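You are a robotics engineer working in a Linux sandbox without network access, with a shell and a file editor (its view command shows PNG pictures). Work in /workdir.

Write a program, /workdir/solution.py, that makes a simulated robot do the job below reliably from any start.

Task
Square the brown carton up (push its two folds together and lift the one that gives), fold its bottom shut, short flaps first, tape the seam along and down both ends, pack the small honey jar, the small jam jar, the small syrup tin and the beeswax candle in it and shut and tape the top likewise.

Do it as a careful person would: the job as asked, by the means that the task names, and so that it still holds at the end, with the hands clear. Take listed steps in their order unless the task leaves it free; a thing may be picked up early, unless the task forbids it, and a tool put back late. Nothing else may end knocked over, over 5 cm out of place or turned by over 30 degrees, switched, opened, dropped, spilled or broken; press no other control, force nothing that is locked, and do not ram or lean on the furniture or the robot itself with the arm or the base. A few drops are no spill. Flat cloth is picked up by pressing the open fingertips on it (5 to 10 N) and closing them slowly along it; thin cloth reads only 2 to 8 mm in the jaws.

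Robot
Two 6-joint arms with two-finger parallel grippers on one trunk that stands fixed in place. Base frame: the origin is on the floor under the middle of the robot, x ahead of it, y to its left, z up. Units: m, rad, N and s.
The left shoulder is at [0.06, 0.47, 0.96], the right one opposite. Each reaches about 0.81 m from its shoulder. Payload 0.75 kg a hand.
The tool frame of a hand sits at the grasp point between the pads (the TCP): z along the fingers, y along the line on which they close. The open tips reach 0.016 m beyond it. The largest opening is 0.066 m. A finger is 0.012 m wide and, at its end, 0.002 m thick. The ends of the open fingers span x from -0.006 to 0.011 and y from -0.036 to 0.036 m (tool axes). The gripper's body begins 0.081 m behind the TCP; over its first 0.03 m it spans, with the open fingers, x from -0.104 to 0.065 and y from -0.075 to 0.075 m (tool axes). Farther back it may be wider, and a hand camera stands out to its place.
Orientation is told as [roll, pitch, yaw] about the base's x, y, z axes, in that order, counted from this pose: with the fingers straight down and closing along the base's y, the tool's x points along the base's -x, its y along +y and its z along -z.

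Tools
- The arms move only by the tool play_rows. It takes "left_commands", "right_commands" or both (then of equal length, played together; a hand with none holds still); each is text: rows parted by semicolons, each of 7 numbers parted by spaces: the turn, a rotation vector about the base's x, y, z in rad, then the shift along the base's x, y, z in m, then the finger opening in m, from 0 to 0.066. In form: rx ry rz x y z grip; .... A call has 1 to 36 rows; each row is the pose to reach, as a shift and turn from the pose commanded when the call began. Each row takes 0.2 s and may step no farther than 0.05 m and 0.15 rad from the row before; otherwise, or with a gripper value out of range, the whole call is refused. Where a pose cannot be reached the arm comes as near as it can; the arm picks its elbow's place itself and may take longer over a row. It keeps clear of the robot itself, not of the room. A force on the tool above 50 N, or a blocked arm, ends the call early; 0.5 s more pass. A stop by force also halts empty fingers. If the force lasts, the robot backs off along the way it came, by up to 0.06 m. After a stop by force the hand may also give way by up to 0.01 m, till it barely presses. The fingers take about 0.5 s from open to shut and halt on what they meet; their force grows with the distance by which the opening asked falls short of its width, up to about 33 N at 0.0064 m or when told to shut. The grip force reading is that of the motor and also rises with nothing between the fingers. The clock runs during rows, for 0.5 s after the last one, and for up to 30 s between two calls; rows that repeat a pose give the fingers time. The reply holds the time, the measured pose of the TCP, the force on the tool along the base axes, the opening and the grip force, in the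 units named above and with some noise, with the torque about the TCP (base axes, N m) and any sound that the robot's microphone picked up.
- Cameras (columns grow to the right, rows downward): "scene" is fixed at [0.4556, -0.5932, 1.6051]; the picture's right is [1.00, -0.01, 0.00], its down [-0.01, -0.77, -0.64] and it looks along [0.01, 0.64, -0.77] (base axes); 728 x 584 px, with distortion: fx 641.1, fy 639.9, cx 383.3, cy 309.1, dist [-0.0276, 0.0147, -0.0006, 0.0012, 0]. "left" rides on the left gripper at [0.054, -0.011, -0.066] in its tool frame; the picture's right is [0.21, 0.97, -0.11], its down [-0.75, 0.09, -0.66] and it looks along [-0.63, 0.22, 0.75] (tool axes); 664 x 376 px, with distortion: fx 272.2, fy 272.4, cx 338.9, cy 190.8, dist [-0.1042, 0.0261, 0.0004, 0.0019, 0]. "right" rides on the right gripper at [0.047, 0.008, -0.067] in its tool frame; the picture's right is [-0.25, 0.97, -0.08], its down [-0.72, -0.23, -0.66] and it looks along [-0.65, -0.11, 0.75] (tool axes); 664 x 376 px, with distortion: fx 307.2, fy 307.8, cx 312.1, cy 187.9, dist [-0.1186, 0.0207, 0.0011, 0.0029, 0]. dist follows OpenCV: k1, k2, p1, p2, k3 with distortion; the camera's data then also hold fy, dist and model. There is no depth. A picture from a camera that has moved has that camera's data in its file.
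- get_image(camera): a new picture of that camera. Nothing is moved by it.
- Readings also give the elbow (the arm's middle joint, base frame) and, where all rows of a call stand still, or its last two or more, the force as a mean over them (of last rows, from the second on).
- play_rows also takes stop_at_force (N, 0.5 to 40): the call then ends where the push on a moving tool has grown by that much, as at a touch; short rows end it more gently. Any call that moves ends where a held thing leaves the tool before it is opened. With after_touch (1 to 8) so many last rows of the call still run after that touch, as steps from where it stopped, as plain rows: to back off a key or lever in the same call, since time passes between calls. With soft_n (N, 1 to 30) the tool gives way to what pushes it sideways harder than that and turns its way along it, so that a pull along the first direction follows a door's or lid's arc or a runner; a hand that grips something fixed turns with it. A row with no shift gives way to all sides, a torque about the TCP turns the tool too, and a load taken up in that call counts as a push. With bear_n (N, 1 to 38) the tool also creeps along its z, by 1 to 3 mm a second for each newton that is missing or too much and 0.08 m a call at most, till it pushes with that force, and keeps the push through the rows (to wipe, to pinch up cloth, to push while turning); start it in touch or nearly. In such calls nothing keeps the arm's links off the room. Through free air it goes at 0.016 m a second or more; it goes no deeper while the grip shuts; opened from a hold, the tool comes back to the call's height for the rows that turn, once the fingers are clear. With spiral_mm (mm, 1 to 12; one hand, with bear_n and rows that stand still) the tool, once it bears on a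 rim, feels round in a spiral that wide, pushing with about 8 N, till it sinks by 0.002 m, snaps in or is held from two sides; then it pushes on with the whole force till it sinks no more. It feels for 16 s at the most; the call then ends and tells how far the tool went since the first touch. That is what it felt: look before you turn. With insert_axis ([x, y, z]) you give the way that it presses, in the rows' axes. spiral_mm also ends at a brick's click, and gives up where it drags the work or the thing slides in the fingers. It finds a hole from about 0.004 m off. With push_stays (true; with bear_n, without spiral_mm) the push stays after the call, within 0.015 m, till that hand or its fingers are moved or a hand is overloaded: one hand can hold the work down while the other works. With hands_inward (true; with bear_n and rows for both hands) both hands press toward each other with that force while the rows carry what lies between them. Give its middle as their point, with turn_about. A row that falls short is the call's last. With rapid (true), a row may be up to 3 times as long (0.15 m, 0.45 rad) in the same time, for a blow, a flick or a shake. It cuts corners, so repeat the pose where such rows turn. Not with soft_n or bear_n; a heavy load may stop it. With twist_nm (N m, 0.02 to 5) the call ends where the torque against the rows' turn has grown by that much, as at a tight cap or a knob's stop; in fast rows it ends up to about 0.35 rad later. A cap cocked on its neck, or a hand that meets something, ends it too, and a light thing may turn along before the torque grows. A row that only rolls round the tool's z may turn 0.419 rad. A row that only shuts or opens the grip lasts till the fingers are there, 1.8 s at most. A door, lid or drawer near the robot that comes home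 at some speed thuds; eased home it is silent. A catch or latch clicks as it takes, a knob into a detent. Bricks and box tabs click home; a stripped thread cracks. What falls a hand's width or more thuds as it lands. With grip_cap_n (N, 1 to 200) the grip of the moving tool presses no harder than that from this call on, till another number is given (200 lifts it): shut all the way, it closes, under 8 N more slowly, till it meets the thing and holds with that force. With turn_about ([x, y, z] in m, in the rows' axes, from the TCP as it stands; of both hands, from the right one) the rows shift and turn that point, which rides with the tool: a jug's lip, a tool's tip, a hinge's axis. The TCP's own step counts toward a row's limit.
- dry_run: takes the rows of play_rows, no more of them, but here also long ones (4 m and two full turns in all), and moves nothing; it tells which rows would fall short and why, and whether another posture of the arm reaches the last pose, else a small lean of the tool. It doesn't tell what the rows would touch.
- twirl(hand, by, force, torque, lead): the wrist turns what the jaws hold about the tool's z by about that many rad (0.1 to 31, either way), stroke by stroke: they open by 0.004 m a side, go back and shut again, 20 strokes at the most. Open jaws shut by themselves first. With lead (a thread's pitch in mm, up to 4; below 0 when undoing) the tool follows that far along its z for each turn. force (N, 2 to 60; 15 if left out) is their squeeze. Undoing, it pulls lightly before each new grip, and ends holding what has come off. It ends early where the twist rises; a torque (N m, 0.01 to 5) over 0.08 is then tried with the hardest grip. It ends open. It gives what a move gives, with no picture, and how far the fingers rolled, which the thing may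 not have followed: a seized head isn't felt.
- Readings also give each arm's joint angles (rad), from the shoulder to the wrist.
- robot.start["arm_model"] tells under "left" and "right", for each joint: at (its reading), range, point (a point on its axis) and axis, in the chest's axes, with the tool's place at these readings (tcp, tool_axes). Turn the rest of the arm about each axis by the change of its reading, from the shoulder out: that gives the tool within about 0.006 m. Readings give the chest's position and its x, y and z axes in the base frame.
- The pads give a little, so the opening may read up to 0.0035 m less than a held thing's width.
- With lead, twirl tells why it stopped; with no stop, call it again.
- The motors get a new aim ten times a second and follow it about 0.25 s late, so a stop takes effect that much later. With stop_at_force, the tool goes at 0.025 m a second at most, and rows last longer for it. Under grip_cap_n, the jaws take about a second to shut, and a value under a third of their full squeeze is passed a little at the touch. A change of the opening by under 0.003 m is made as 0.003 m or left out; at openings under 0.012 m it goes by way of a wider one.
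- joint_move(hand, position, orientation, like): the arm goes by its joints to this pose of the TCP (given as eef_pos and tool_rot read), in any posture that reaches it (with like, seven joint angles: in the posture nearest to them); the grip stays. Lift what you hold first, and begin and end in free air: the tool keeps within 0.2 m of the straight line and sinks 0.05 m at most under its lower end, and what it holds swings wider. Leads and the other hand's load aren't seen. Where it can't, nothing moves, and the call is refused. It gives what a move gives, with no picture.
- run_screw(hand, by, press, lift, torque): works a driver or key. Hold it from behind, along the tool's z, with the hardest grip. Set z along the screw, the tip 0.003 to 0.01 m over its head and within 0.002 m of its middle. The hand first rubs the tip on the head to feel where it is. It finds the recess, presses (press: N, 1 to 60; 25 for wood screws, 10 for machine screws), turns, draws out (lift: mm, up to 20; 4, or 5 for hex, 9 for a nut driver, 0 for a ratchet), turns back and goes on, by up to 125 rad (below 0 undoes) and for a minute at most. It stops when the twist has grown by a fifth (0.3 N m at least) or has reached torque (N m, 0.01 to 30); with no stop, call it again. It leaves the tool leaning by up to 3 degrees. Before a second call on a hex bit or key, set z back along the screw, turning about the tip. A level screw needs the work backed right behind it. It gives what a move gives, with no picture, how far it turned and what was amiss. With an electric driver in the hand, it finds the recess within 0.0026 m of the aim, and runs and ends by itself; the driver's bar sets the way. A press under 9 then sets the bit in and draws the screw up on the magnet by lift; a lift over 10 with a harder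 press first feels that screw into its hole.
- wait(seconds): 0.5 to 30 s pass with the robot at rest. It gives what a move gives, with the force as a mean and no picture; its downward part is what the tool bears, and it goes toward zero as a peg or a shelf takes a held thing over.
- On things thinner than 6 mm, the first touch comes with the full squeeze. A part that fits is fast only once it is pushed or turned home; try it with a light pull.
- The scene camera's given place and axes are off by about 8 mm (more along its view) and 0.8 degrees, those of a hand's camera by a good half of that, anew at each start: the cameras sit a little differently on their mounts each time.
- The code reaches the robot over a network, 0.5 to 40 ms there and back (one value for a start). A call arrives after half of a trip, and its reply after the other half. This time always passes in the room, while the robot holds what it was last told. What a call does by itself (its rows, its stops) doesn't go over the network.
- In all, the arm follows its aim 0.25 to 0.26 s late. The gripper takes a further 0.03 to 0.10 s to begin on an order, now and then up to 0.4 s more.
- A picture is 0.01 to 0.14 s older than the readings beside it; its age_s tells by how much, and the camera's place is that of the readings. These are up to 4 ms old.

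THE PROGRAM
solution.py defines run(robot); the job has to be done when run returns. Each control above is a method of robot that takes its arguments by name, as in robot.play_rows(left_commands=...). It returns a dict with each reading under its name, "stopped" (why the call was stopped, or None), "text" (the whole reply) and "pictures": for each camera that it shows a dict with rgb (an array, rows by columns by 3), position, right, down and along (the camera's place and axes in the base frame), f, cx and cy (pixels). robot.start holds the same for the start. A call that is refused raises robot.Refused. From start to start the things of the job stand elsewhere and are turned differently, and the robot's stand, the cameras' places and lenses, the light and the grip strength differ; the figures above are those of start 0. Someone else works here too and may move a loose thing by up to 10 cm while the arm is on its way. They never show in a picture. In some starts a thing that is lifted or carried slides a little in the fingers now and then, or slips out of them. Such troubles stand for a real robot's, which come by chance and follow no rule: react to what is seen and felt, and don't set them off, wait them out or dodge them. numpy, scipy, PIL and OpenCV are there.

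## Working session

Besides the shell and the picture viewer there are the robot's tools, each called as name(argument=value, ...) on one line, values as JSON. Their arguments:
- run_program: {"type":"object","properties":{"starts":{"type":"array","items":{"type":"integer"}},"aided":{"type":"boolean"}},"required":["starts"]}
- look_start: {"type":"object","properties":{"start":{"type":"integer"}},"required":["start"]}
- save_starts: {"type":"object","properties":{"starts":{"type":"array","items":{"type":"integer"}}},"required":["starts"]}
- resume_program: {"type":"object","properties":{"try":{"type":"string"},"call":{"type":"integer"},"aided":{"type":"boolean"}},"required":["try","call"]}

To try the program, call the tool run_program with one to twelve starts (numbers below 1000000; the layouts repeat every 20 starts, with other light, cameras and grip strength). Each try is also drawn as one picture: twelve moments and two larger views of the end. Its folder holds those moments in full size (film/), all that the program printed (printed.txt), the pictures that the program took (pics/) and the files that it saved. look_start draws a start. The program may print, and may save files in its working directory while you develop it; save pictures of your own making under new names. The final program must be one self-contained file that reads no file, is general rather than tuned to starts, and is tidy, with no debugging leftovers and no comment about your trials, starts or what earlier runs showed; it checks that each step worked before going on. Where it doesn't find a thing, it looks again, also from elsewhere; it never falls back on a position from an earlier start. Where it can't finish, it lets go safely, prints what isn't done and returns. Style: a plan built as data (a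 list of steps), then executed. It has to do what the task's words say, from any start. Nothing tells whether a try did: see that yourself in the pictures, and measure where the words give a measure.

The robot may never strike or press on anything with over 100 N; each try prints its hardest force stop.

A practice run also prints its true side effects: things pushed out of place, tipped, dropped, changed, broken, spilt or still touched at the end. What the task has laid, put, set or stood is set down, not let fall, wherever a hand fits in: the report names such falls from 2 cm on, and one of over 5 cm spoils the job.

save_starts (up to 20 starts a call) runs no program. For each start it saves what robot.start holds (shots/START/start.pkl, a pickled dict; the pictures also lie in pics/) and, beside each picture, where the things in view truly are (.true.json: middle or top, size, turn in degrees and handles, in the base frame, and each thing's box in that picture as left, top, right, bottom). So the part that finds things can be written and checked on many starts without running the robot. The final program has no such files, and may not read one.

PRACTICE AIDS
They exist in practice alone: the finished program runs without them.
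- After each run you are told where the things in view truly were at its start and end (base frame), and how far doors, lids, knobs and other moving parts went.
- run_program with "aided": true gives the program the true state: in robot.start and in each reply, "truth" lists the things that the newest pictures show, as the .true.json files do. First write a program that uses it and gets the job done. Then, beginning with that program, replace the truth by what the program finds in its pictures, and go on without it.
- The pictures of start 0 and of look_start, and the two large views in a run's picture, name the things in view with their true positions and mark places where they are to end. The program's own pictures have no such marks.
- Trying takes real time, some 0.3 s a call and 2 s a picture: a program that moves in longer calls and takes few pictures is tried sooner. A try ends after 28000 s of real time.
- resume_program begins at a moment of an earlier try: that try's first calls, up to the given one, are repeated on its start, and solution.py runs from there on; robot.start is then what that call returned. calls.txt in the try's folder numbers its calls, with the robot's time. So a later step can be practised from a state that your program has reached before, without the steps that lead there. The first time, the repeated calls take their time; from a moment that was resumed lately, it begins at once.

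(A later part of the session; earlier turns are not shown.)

View /workdir/my/b.png

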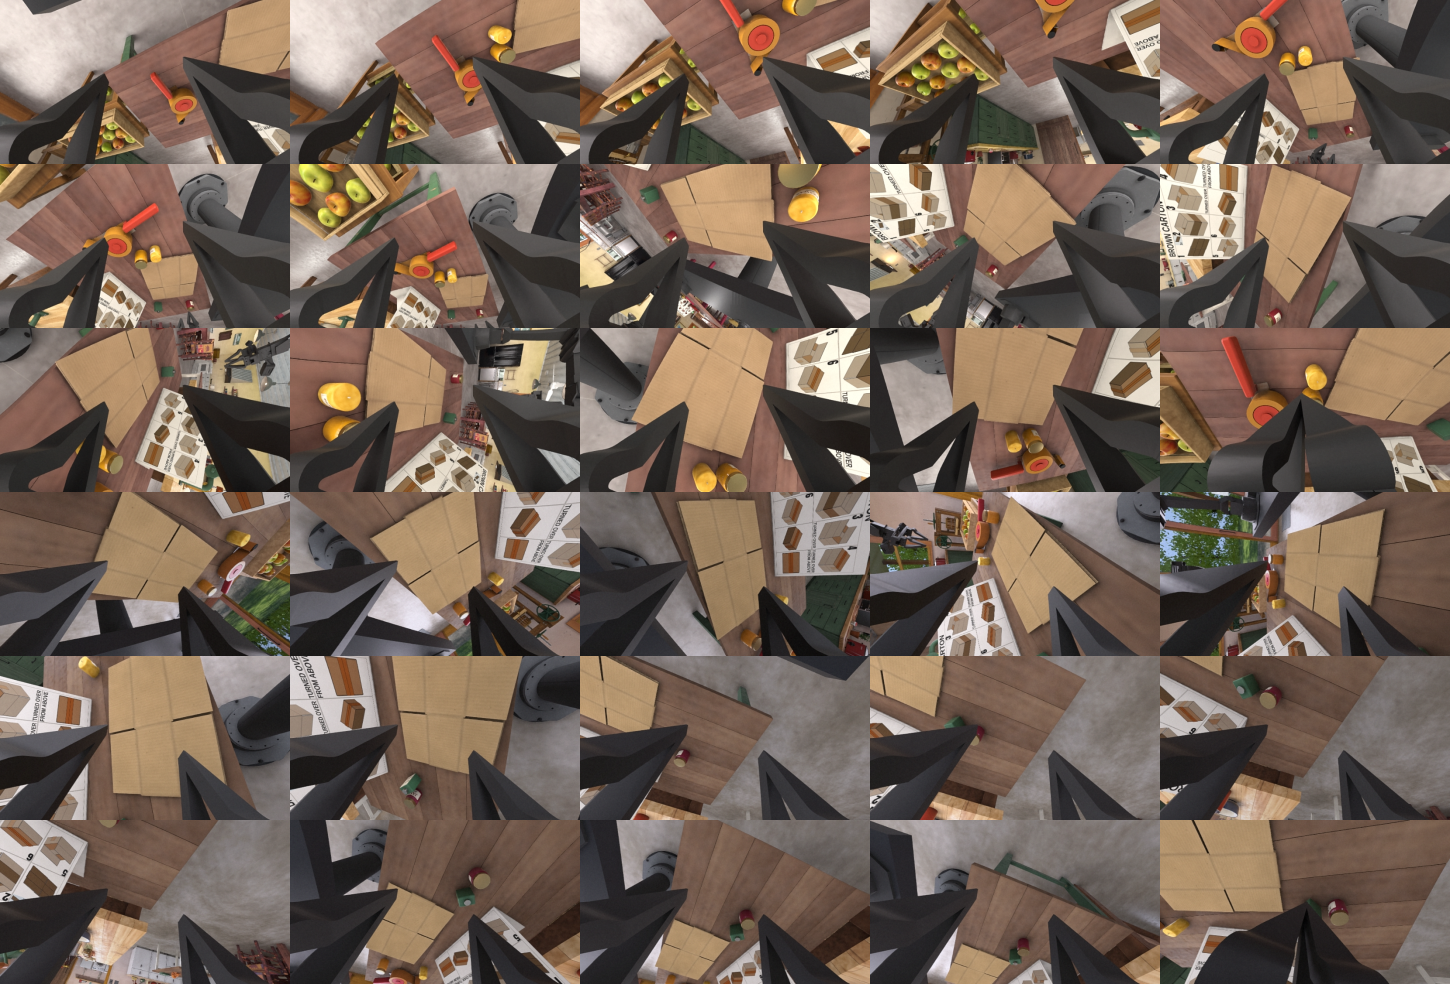

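```bash
cd /workdir; ls; ls dev
```

```text
__pycache__
dev
my
pics
runs
shots
solution.py
start0
a3.py
a4.py
a5.py
a6.py
base.py
cam.py
cn
dv.py
e1.py
e10.py
e11.py
e12.py
e13.py
e14.py
e15.py
e16.py
e17.py
e18.py
e19.py
e2.py
e20.py
e21.py
e22.py
e23.py
e24.py
e25.py
e26.py
e27.py
e3.py
e30.py
e4.py
e5.py
e6.py
e7.py
e8.py
e9.py
f1.py
gun.py
js
lay.py
mk
mock.py
mont.py
mp
p0_core.py
plot.py
q.py
sl.py
sv.py
t1.py
```

```bash
cd /workdir/dev; cat p0_core.py; cat e30.py
```

```text
import math

import cv2
import numpy as np
from scipy.optimize import least_squares
from scipy.spatial.transform import Rotation

X, Y, Z = np.eye(3)
DOWN = np.diag([-1.0, 1.0, -1.0])
HANDS = ("left", "right")
rad, deg = math.radians, math.degrees


class Trouble(Exception):
    """A step did not do what it should."""


# ---------------------------------------------------------------- geometry

def vec(*values):
    return np.array(values, float)


def norm(v):
    return float(np.linalg.norm(v))


def unit(v):
    return np.asarray(v, float) / norm(v)


def wrap(angle):
    return (angle + np.pi) % (2 * np.pi) - np.pi


def rotv(v):
    return cv2.Rodrigues(np.asarray(v, float))[0]


def logr(turn):
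    return Rotation.from_matrix(turn).as_rotvec()


def spin(axis, degrees):
    return rotv(axis * rad(degrees))


def heading(v):
    return deg(math.atan2(v[1], v[0]))


def aim(azimuth, tilt, roll=0.0):
    """Tool axes: fingers tilted from straight down toward the azimuth, rolled about themselves."""
    return spin(Z, azimuth) @ spin(-Y, tilt) @ DOWN @ spin(Z, roll)


class Pose:
    """A rigid frame."""

    def __init__(self, p=(0, 0, 0), R=np.eye(3)):
        self.p, self.R = np.array(p, float), R

    def __matmul__(self, other):
        if isinstance(other, Pose):
            return Pose(self.p + self.R @ other.p, self.R @ other.R)
        return self.p + np.asarray(other, float) @ self.R.T

    def __add__(self, shift):
        return Pose(self.p + shift, self.R)

    def inv(self):
        return Pose(-self.p @ self.R, self.R.T)

    def blend(self, other, share):
        return Pose(self.p + share * (other.p - self.p), rotv(share * logr(other.R @ self.R.T)) @ self.R)


# ---------------------------------------------------------------- arms

UPPER_ARM, FOREARM, WRIST_TO_TCP, CRANK = 0.30585, 0.3, 0.1998, 0.19595
JOINT_LOW = vec(-3.0, -1.75, 0.33, -3.0, -1.80, -3.02)
JOINT_HIGH = vec(3.0, 1.20, 3.05, 3.0, 2.17, 3.02)
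JOINT_PACE = vec(0.07, 0.07, 0.08, 0.11, 0.11, 0.13)
RELAXED = vec(0, 0, 1.6, 0, 1.2, 0)
JOINT_SAG = vec(0, 0.041, 0.025, 0.08, 0.03, 0)
JOINT_DRAG = vec(0.003, 0.007, 0.009, 0.0027, 0.0045, 0.0036)
JOINT_DRAG_BY_LEVER = vec(0, 0.023, 0, 0, 0, 0)
JOINT_STIFFNESS = vec(200, 265, 227, 30, 60, 20)
LEAST_BEND = 0.16
OPEN = 0.066
TIP = Pose((0.0025, 0, 0.016))


class Arm:
    """One arm. Its poses are those of the point between the fingertips, as they truly lie."""

    def __init__(self, name, start):
        self.name = name
        self.side = 1 if name == "left" else -1
        self.shoulder = vec(0.06, 0.47 * self.side, 0.96)
        self.errors = np.zeros(12)
        self.load = (0.0, np.zeros(3))
        self.read(start)
        self.hold_here()
        self.grip = min(self.width, OPEN) if start[name + "_gripper_force"] < 4 else 0.0

    def read(self, reply):
        name = self.name
        self.reading = Pose(reply[name + "_eef_pos"],
                            Rotation.from_euler("xyz", reply[name + "_tool_rot"]).as_matrix() @ DOWN)
        near = np.array(reply[name + "_joint angles"])[[0, 1, 3, 4, 5, 6]]
        near[[0, 3, 5]] *= -self.side
        self.q = self.solve(self.reading, near) if abs(near[4]) > 0.3 and near[2] > 0.6 else near
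        self.force = np.array(reply[name + "_contact_force"])
        self.width = reply[name + "_grip_width"]

    def hold_here(self):
        self.sent, self.q_sent, self.lead = self.reading, self.q, np.zeros(6)

    def levers(self, q, point):
        """The arm of a weight at this point of the tool about each joint."""
        height = (self.chain(q) @ point)[2]
        return np.array([height - (self.chain(q + d) @ point)[2] for d in np.eye(6) * 1e-5]) / 1e-5

    def command(self, q):
        """Takes q as the next aim; returns the pose to ask for, ahead of the joints' friction and sag."""
        self.lead = np.clip(self.lead + (q - self.q_sent) / 0.0015, -1, 1)
        self.q_sent = q
        own = self.levers(q, vec(0, 0, -0.11))
        sag = JOINT_SAG * own + self.load[0] * self.levers(q, self.load[1]) / JOINT_STIFFNESS
        return self.chain(q - sag + self.lead * (JOINT_DRAG + JOINT_DRAG_BY_LEVER * np.abs(own)))

    def chain(self, q):
        """The TCP as the motors would read it at these joint angles."""
        waist = rotv(Z * q[0])
        forearm = waist @ rotv(Y * (q[1] + q[2]))
        R = forearm @ rotv(Z * q[3]) @ rotv(Y * q[4]) @ rotv(Z * q[5])
        upper = waist @ vec(math.sin(q[1] + CRANK), 0, math.cos(q[1] + CRANK))
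        return Pose(self.shoulder + upper * UPPER_ARM + forearm[:, 2] * FOREARM + R[:, 2] * WRIST_TO_TCP, R)

    def solve(self, tcp, near):
        wrist = tcp.p - tcp.R[:, 2] * WRIST_TO_TCP - self.shoulder
        d = min(max(norm(wrist), 0.05), UPPER_ARM + FOREARM - 1e-5)
        waist = math.atan2(wrist[1], wrist[0])
        lift = (math.atan2(norm(wrist[:2]), wrist[2]) - CRANK
                - math.acos((UPPER_ARM ** 2 + d * d - FOREARM ** 2) / (2 * UPPER_ARM * d)))
        elbow = CRANK + math.acos((d * d - UPPER_ARM ** 2 - FOREARM ** 2) / (2 * UPPER_ARM * FOREARM))
        M = (rotv(Z * waist) @ rotv(Y * (lift + elbow))).T @ tcp.R
        twist, bend = math.atan2(M[1, 2], M[0, 2]), math.acos(min(1.0, max(-1.0, M[2, 2])))
        roll = math.atan2(M[2, 1], -M[2, 0])
        return min(vec(waist, lift, elbow, twist, bend, roll),
                   vec(waist, lift, elbow, wrap(twist + np.pi), -bend, wrap(roll + np.pi)),
                   key=lambda q: abs(q[3] - near[3]) + abs(q[4] - near[4]))

    def place(self, q, errors=None):
        """The true fingertip pose at these joint readings."""
        e = self.errors if errors is None else errors
        return self.chain(q + e[:6]) @ Pose(R=rotv(e[6:9])) @ TIP + e[9:12]

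    def joints(self, pose, near=RELAXED):
        e = self.errors
        return self.solve((pose + -e[9:12]) @ TIP.inv() @ Pose(R=rotv(-e[6:9])), near) - e[:6]

    def pressing(self, pose, force, point=(0, 0, 0)):
        """The aim that makes the soft joints push with this force where the tool's point is stopped at the pose."""
        q = self.joints(pose, self.q_sent)
        torque = np.array([(self.place(q + d) @ point - self.place(q) @ point) @ force for d in np.eye(6) * 1e-5]) / 1e-5
        return self.place(q + torque / JOINT_STIFFNESS)

    def reaches(self, pose, near=RELAXED, margin=0.0):
        q = self.joints(pose, near)
        return bool(np.all(q > JOINT_LOW + margin) and np.all(q < JOINT_HIGH - margin))

    @property
    def pose(self):
        return self.place(self.q)

    @property
    def goal(self):
        return self.place(self.q_sent)


class Body:
    """Both arms, moved through lists of waypoints: poses, openings, or (pose, opening) pairs."""

    def __init__(self, robot):
        self.robot = robot
        self.left, self.right = (Arm(name, robot.start) for name in HANDS)
        self.arms = (self.left, self.right)
        self.reply = robot.start

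    def move(self, paths, step=0.03, turn=0.12, by_joints=False, **options):
        """Plays the paths in step with each other; tells whether they ran to their end."""
        rows = {arm: [] for arm in paths}
        now = {arm: (arm.goal, arm.q_sent, arm.grip) for arm in paths}
        for i in range(max(map(len, paths.values()))):
            ends = {}
            for arm, path in paths.items():
                point = path[min(i, len(path) - 1)]
                if not isinstance(point, tuple):
                    point = (point, now[arm][2]) if isinstance(point, Pose) else (now[arm][0], point)
                ends[arm] = point
            count = max(math.ceil(max(norm(end.p - now[arm][0].p) / step,
                                      norm(logr(end.R @ now[arm][0].R.T)) / turn, 1) - 1e-3)
                        for arm, (end, _) in ends.items())
            for _ in range(8):
                legs = {arm: self.leg(arm, *now[arm][:2], ends[arm][0], count, by_joints) for arm in paths}
                haste = max(self.haste(arm, [now[arm][1]] + leg) for arm, leg in legs.items())
                if haste <= 1:
                    break
                count = math.ceil(count * min(haste, 1.6))
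            else:
                raise Trouble("a path passes a posture that the wrist cannot follow")
            for arm, leg in legs.items():
                rows[arm] += [(q, ends[arm][1]) for q in leg]
                now[arm] = (ends[arm][0], leg[-1], ends[arm][1])
        return self.play(rows, **options)

    @staticmethod
    def leg(arm, start, q, end, count, by_joints):
        leg = []
        last = arm.joints(end, q) if by_joints else None
        for i in range(1, count + 1):
            if by_joints:
                leg.append(q + (last - q) * i / count)
            else:
                leg.append(arm.joints(start.blend(end, i / count), leg[-1] if leg else q))
            if (np.any(leg[-1] < np.minimum(JOINT_LOW, q - 1e-3)) or np.any(leg[-1] > np.maximum(JOINT_HIGH, q + 1e-3))
                    or abs(leg[-1][4]) < min(LEAST_BEND, abs(q[4]) - 1e-3)):
                raise Trouble(f"the {arm.name} arm does not reach {end.p.round(3)} (joints {leg[-1].round(2)})")
        return leg

    @staticmethod
    def haste(arm, leg):
        """The largest step of a leg, as a share of what one row may take."""
        poses = [arm.chain(q) for q in leg]
        return max([np.abs(np.diff(leg, axis=0) / (2 * JOINT_PACE)).max()]
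                   + [max(norm(b.p - a.p) / 0.047, norm(logr(b.R @ a.R.T)) / 0.143) for a, b in zip(poses, poses[1:])])

    def play(self, rows, **options):
        arms = list(rows)
        table = [[(arm.sent, arm.grip) for arm in arms]]
        for row in zip(*rows.values()):
            last, new = table[-1], [(arm.command(q), grip) for arm, (q, grip) in zip(arms, row)]
            parts = max(math.ceil(max(norm(b.p - a.p) / 0.049, norm(logr(b.R @ a.R.T)) / 0.147, 1))
                        for (a, _), (b, _) in zip(last, new))
            table += [[(a.blend(b, (i + 1) / parts), grip) for (a, _), (b, grip) in zip(last, new)] for i in range(parts)]
        for first in range(1, len(table), 36):
            commands = {}
            for arm, path in zip(arms, zip(*table[first:first + 36])):
                commands[arm.name + "_commands"] = "; ".join(
                    " ".join(f"{n:.5f}" for n in (*logr(pose.R @ arm.sent.R.T), *(pose.p - arm.sent.p), grip))
                    for pose, grip in path)
                arm.sent, arm.grip = path[-1]
            self.take(self.robot.play_rows(**commands, **options))
            if self.reply["stopped"]:
                return False
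        return True

    def swing(self, arm, pose, near=RELAXED):
        """Goes by the joints, also into another posture of the wrist."""
        q = arm.joints(pose, near)
        arm.sent = arm.command(q)
        like = np.insert(q * vec(-arm.side, 1, 1, -arm.side, 1, -arm.side), 2, 0)
        self.take(self.robot.joint_move(hand=arm.name, position=arm.sent.p.tolist(), like=like.tolist(),
                                        orientation=Rotation.from_matrix(arm.sent.R @ DOWN).as_euler("xyz").tolist()))

    def take(self, reply):
        self.reply = reply
        for arm in self.arms:
            arm.read(reply)
            if reply["stopped"]:
                arm.hold_here()

    def settle(self, targets, tolerance=0.002, tries=3):
        """Trims the commands till the soft arms truly stand at their targets."""
        for _ in range(tries):
            paths = {}
            for arm, target in targets.items():
                shift, turn = target.p - arm.pose.p, logr(target.R @ arm.pose.R.T)
                if norm(shift) > 0.04:
                    raise Trouble(f"the {arm.name} hand is held up")
                if norm(shift) > tolerance or norm(turn) > 12 * tolerance:
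                    paths[arm] = [Pose(arm.goal.p + 0.9 * shift, rotv(0.8 * turn) @ arm.goal.R)]
            if not paths:
                return
            self.move(paths)

CARTON_VIEWS = ((0.53, 0.15, 0.94, -90, 30, 90), (0.40, 0.18, 0.94, -50, 30, 90), (0.27, 0.07, 0.95, 10, 45, 135),
                (0.33, 0.17, 0.93, -90, 60, -90), (0.47, 0.19, 0.93, -130, 60, -90), (0.41, 0.07, 0.93, -90, 45, -135),
                (0.39, -0.02, 0.94, -30, 15, -90))
SIDE_VIEWS = ((0.27, 0.40, 1.03, 0, 0, 0), (0.40, 0.40, 1.03, 0, 0, 0), (0.52, 0.40, 1.03, 0, 5, 0), (0.57, 0.42, 1.03, 0, 20, 0),
              (0.47, 0.32, 1.03, -90, 0, 0), (0.47, 0.48, 1.03, -90, 0, 0), (0.47, 0.63, 1.03, -90, 0, 0))
def run(robot):
    z = dict(left=np.zeros(12), right=np.zeros(12))
    b = Body(robot); L, R = b.arms; log = []
    P = lambda a, v: Pose((v[0], v[1] * a.side, v[2]), aim(v[3] * a.side, v[4], v[5] * a.side))
    def pic(cam):
        r = robot.get_image(camera=cam); log.append(dict(cam=cam, pic=r["pictures"][cam], truth=r.get("truth"), read={k: v for k, v in b.reply.items() if k not in ("pictures", "text", "truth")}, keys=list(r)))
    for a in b.arms: b.swing(a, P(a, SIDE_VIEWS[0]))
    pic("scene")
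    for near, far in ((L, R), (R, L)):
        for u, v in zip(CARTON_VIEWS, SIDE_VIEWS):
            b.move({near: [(P(near, u), OPEN)] * 2, far: [(P(far, v), OPEN)] * 2}, by_joints=True, step=0.045, turn=0.14)
            pic("left"); pic("right")
        b.move({a: [P(a, (0.25, 0.6, 1.05, 30, 0, 0))] for a in b.arms}, by_joints=True, step=0.045, turn=0.14); pic("scene")
    b.move({a: [P(a, (0.45, 0.25, 0.95, -30, 0, 0)), 0.0, 0.0, 0.0] for a in b.arms}, by_joints=True, step=0.045, turn=0.14); pic("left"); pic("right")
    import pickle; pickle.dump(log, open("log.pkl", "wb"))
```

```bash
cd /workdir/dev; cat dv.py; echo ------; cat q.py; echo ------; cat cam.py; echo -----; cat plot.py; echo -----; cat mock.py; echo ----; cat mk; cat cn; cat mp
```

```text
np.set_printoptions(suppress=True, linewidth=200)
CAL7 = dict(left=np.r_[np.radians([0.8, 0.1, -0.3, -2.2, 1.3, -0.6, -0.2, -0.2, -2.8]), 0, 0, 0], right=np.r_[np.radians([-0.5, 1.8, -1.8, -0.4, 3.7, -0.6, -1.1, -0.2, -2.8]), 0, 0, 0])
def tdict(r): return {t["name"].replace("brown carton ", ""): t for t in (r.get("truth") or [])}
def flat_frame(T):
    a = np.array(T["back wall"]["pivot"]); b = np.array(T["left wall"]["centre"])
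    ey = unit((b - a) * [1, 1, 0]); ex = np.cross(ey, Z); o = a + ey * 0.29; o[2] = a[2] - 0.0095
    return Pose(o, np.column_stack([ex, ey, Z]))
def angles(r, F):
    T = tdict(r)
    s = " ".join("%s=%.0f" % ("".join(w[0] if w != "back" else "k" for w in n.split()[:2]), t["now"]) for n, t in sorted(T.items()) if "now" in t and abs(t["now"]) > 1.6 and n not in ("back wall",) and (n != "right wall" or "left wall" not in T))
    c = T.get("brown carton")
    return s + (" C%s y%.0f t%.0f" % (ints(F.inv() @ np.array(c["centre"]) * 1000), c["yaw"], c["tilt"]) if c else "")
def ints(v): return "(" + ",".join("%d" % round(x) for x in v) + ")"
class Dev(Body):
    def __init__(s, robot, cal=CAL7):
        super().__init__(robot); s.log = []; s.F = Pose()
        for a in s.arms: a.errors = cal[a.name]
        s.keep = {}; s.resumed = robot.start["clock"] > 0.5
        if s.resumed:
            import glob, pickle
            key = np.r_[robot.start["left_eef_pos"], robot.start["right_eef_pos"]]; best = (9, None)
            for f in sorted(glob.glob("/workdir/runs/*/state.pkl"))[::-1][:40]:
                with open(f, "rb") as fh:
                    while True:
                        try: st = pickle.load(fh)
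                        except EOFError: break
                        d = norm(st["key"] - key) + 0.0002 * abs(st["clock"] - robot.start["clock"])
                        if d < best[0]: best = (d, st, f)
            st = best[1]; print("resumed", best[2].split("/")[-2], "%.4f" % best[0]); s.F = Pose(*st["F"]); s.keep = st["keep"]
            for a, (q, p, R, g, a.lead, a.load) in zip(s.arms, st["arms"]): a.q_sent, a.sent, a.grip = q, Pose(p, R), g
        else: s.F = flat_frame(tdict(robot.start))
    def take(s, reply):
        super().take(reply)
        import pickle
        pickle.dump(dict(clock=reply["clock"], key=np.r_[reply["left_eef_pos"], reply["right_eef_pos"]], F=(s.F.p, s.F.R), keep=s.keep, arms=[(a.q_sent, a.sent.p, a.sent.R, a.grip, a.lead, a.load) for a in s.arms], reply={k: v for k, v in reply.items() if k != "pictures"}), open("state.pkl", "ab"))
        odd = [l for l in reply["text"].split("\n") if not l.startswith(("clock", "left_", "right_", "chest", "left joints", "right joints", "stops so"))]
        if odd: print("TEXT", " | ".join(odd)[:150])
    def say(s, tag="", arms=None):
        print(tag, *["%s%s e%s F%s" % (a.name[0].upper(), ints(s.F.inv() @ a.pose.p * 1000), ints((a.pose.p - a.goal.p) @ s.F.R * 1000), ints(a.force @ s.F.R)) for a in (s.arms if arms is None else arms)], angles(s.reply, s.F))
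    def pic(s, *cams):
        for cam in cams:
            r = s.robot.get_image(camera=cam)
            s.log.append(dict(cam=cam, pic=r["pictures"][cam], truth=r.get("truth"), read={k: v for k, v in s.reply.items() if k not in ("pictures", "text", "truth")}))
    def save(s):
        import pickle
        pickle.dump(s.log, open("log.pkl", "wb"))
    def shift_item(s, arm, t, to):
        p = np.array(t["centre"]) + Z * -0.005; to = vec(*to, p[2])
        A = Pose(p, aim(heading(p - arm.shoulder), 15)); B = Pose(to, aim(heading(to - arm.shoulder), 15))
        s.move({arm: [(A + Z * 0.09, OPEN)]}, by_joints=True); t2 = tdict(s.reply)[t["name"]]
        if norm(np.array(t2["centre"]) - t["centre"]) > 0.005: return s.shift_item(arm, t2, to[:2])
        s.move({arm: [A + Z * -0.008]}); s.move({arm: [0.0] * 3})
        s.move({arm: [A + Z * 0.12, B + Z * 0.12, B + Z * -0.008]}); s.move({arm: [OPEN] * 3 + [B + Z * 0.12]})
    def lying(s):
        c = tdict(s.reply)["brown carton"]
        return Pose(np.array(c["centre"]) - Z * 0.0017, spin(Z, c["yaw"] + 90))
    def mark(s, tag): print("MARK", tag, "t=%.1f" % s.reply["clock"])
def standing(b):
    """frame of the standing carton from truth: origin at mid height, y along the long walls; u = direction of end walls"""
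    T = tdict(b.reply)
    for cam in ("scene", "left", "right"):
        if all(k + " wall" in T for k in ("left", "right", "back")): break
        T.update(tdict(b.robot.get_image(camera=cam)))
    l, r, k = (np.array(T[n + " wall"]["centre"]) for n in ("left", "right", "back"))
    c = (l + r) / 2; ey = unit((l - r) * [1, 1, 0]); ey *= np.sign(ey[1]); u = unit((k - c) * [1, 1, 0]); u *= np.sign(u[0])
    return Pose(c, np.column_stack([np.cross(ey, Z), ey, Z])), u
------
import pickle, runpy, sys, numpy as np
globals().update(runpy.run_path("/workdir/dev/p0_core.py"))
np.set_printoptions(suppress=True, precision=2, linewidth=200)
st = pickle.load(open("/workdir/shots/7/start.pkl", "rb")); L, R = Arm("left", st), Arm("right", st)

exec(open("/workdir/dev/dv.py").read())
------
import numpy as np, cv2
class Cam:
    def __init__(s, p):
        s.p = np.array(p["position"], float); R = np.array([p["right"], p["down"], p["along"]], float)
        u, _, vt = np.linalg.svd(R); s.R = u @ vt
        s.K = np.array([[p["f"], 0, p["cx"]], [0, p.get("fy", p["f"]), p["cy"]], [0, 0, 1]]); s.d = np.array(p["dist"], float); s.rgb = p.get("rgb")
    def proj(s, P):
        P = np.asarray(P, float); q = (P - s.p) @ s.R.T; x = q[..., 0] / q[..., 2]; y = q[..., 1] / q[..., 2]
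        r = x * x + y * y; k = s.d; f = 1 + k[0] * r + k[1] * r * r
        return np.stack([(x * f + 2 * k[2] * x * y + k[3] * (r + 2 * x * x)) * s.K[0, 0] + s.K[0, 2], (y * f + k[2] * (r + 2 * y * y) + 2 * k[3] * x * y) * s.K[1, 1] + s.K[1, 2]], -1)
-----
import numpy as np, cv2
def scatter(series, title="", w=400, h=280, lines=False):
    im = np.full((h, w, 3), 255, np.uint8); A = np.vstack([np.column_stack(s) for s in series]); lo, hi = A.min(0), A.max(0); hi = np.maximum(hi, lo + 1e-9)
    f = lambda x, y: (int(10 + (x - lo[0]) / (hi[0] - lo[0]) * (w - 20)), int(h - 10 - (y - lo[1]) / (hi[1] - lo[1]) * (h - 40)))
    cv2.line(im, f(lo[0], 0), f(hi[0], 0), (200,) * 3); cv2.line(im, f(0, lo[1]), f(0, hi[1]), (200,) * 3)
    for s, c in zip(series, [(200, 0, 0), (0, 0, 220), (0, 150, 0), (0, 150, 220), (200, 0, 200), (0, 0, 0)]):
        P = [f(x, y) for x, y in zip(*s)]
        for p in P: cv2.circle(im, p, 2, c, -1)
        if lines: cv2.polylines(im, [np.array(P)], False, c)
    cv2.putText(im, "%s x[%.3g,%.3g] y[%.3g,%.3g]" % (title, lo[0], hi[0], lo[1], hi[1]), (4, 14), 0, 0.42, (0, 0, 0)); cv2.rectangle(im, (0, 0), (w - 1, h - 1), (0, 0, 0))
    return im
def grid(ims, cols, name="b"):
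    ims = ims + [np.zeros_like(ims[0])] * (-len(ims) % cols)
    cv2.imwrite("/workdir/my/%s.png" % name, np.vstack([np.hstack(ims[i:i + cols]) for i in range(0, len(ims), cols)]))
-----
"""ideal kinematic follower: checks reach only.  usage: mock.py START [state.pkl]"""
import sys, pickle, json, runpy, io, contextlib, numpy as np, traceback
from scipy.spatial.transform import Rotation
M = runpy.run_path("/workdir/solution.py")
class Mock:
    class Refused(Exception): pass
    def __init__(s, n, state=None):
        s.start = pickle.load(open(f"/workdir/shots/{n}/start.pkl", "rb"))
        s.start["truth"] = json.load(open(f"/workdir/shots/{n}/pics/000_scene.true.json"))["things"]
        if state: s.start.update(pickle.load(open(state, "rb")))
        s.now = dict(s.start); s.arms = {h: M["Arm"](h, s.start) for h in ("left", "right")}; s.t = 0; s.minw = 9
    def play_rows(s, **k):
        for h, a in s.arms.items():
            if h + "_commands" in k:
                o = a.sent; rows = k[h + "_commands"].split(";")
                for row in rows:
                    v = np.array(row.split(), float); a.sent = M["Pose"](o.p + v[3:6], M["rotv"](v[:3]) @ o.R); a.q = a.solve(a.sent, a.q); s.minw = min(s.minw, abs(a.q[4]))
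                q = a.q.copy(); q[[0, 3, 5]] *= -a.side
                s.now.update({h + "_eef_pos": list(a.sent.p), h + "_tool_rot": list(Rotation.from_matrix(a.sent.R @ M["DOWN"].T).as_euler("xyz")), h + "_joint angles": list(np.insert(q, 2, 0)), h + "_grip_width": v[6]})
        s.t += 0.5 + 0.2 * len(rows); s.now["clock"] = s.t
        return dict(s.now)
    def joint_move(s, hand, position, orientation, like):
        a = s.arms[hand]; a.sent = M["Pose"](position, Rotation.from_euler("xyz", orientation).as_matrix() @ M["DOWN"]); a.q = np.delete(like, 2); a.q[[0, 3, 5]] *= -a.side
        return s.play_rows(**{hand + "_commands": "0 0 0 0 0 0 %f" % s.now[hand + "_grip_width"]})
    def wait(s, seconds): return dict(s.now)
    def get_image(s, camera): return dict(s.now)
r = Mock(*sys.argv[1:]); out = io.StringIO()
try:
    import os; os.chdir("/tmp")
    with contextlib.redirect_stdout(out): M["run"](r)
    print("mock ok, %.0f s, min wrist %.2f" % (r.t, r.minw))
except Exception as e:
    print(out.getvalue()[-200:]); print([(f.lineno, f.line[:110]) for f in traceback.extract_tb(e.__traceback__)[1:] if f.name not in ("move", "leg")], repr(e))
----
#!/bin/bash
cd /workdir/dev; cat "$@" > ../solution.py; python3 -m py_compile ../solution.py; date
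#!/bin/bash
# cn RUN TIME -> call number; also writes /tmp/st.pkl and runs the mock from there
d=$(ls -d /workdir/runs/$1_*); grep " $2 s" $d/calls.txt | head -1
python3 - <<PY
import pickle
f=open('$d/state.pkl','rb')
while 1:
    s=pickle.load(f)
    if abs(s['clock']-$2)<0.11: pickle.dump(s['reply'],open('/tmp/st.pkl','wb')); break
PY
n=${d##*start}; python3 /workdir/dev/mock.py $((${n%%_*} % 20)) /tmp/st.pkl
#!/bin/bash
# mp RUN COLS W [scene crop] [grep filter] : montage of a run's pics
f=""; for p in $(ls /workdir/runs/$1_*/pics/*.png | grep -E "${5:-.}"); do if [[ $p == *scene* && -n "$4" ]]; then f="$f $p:$4"; else f="$f $p"; fi; done
python3 /workdir/dev/mont.py a $2 $3 $f
```

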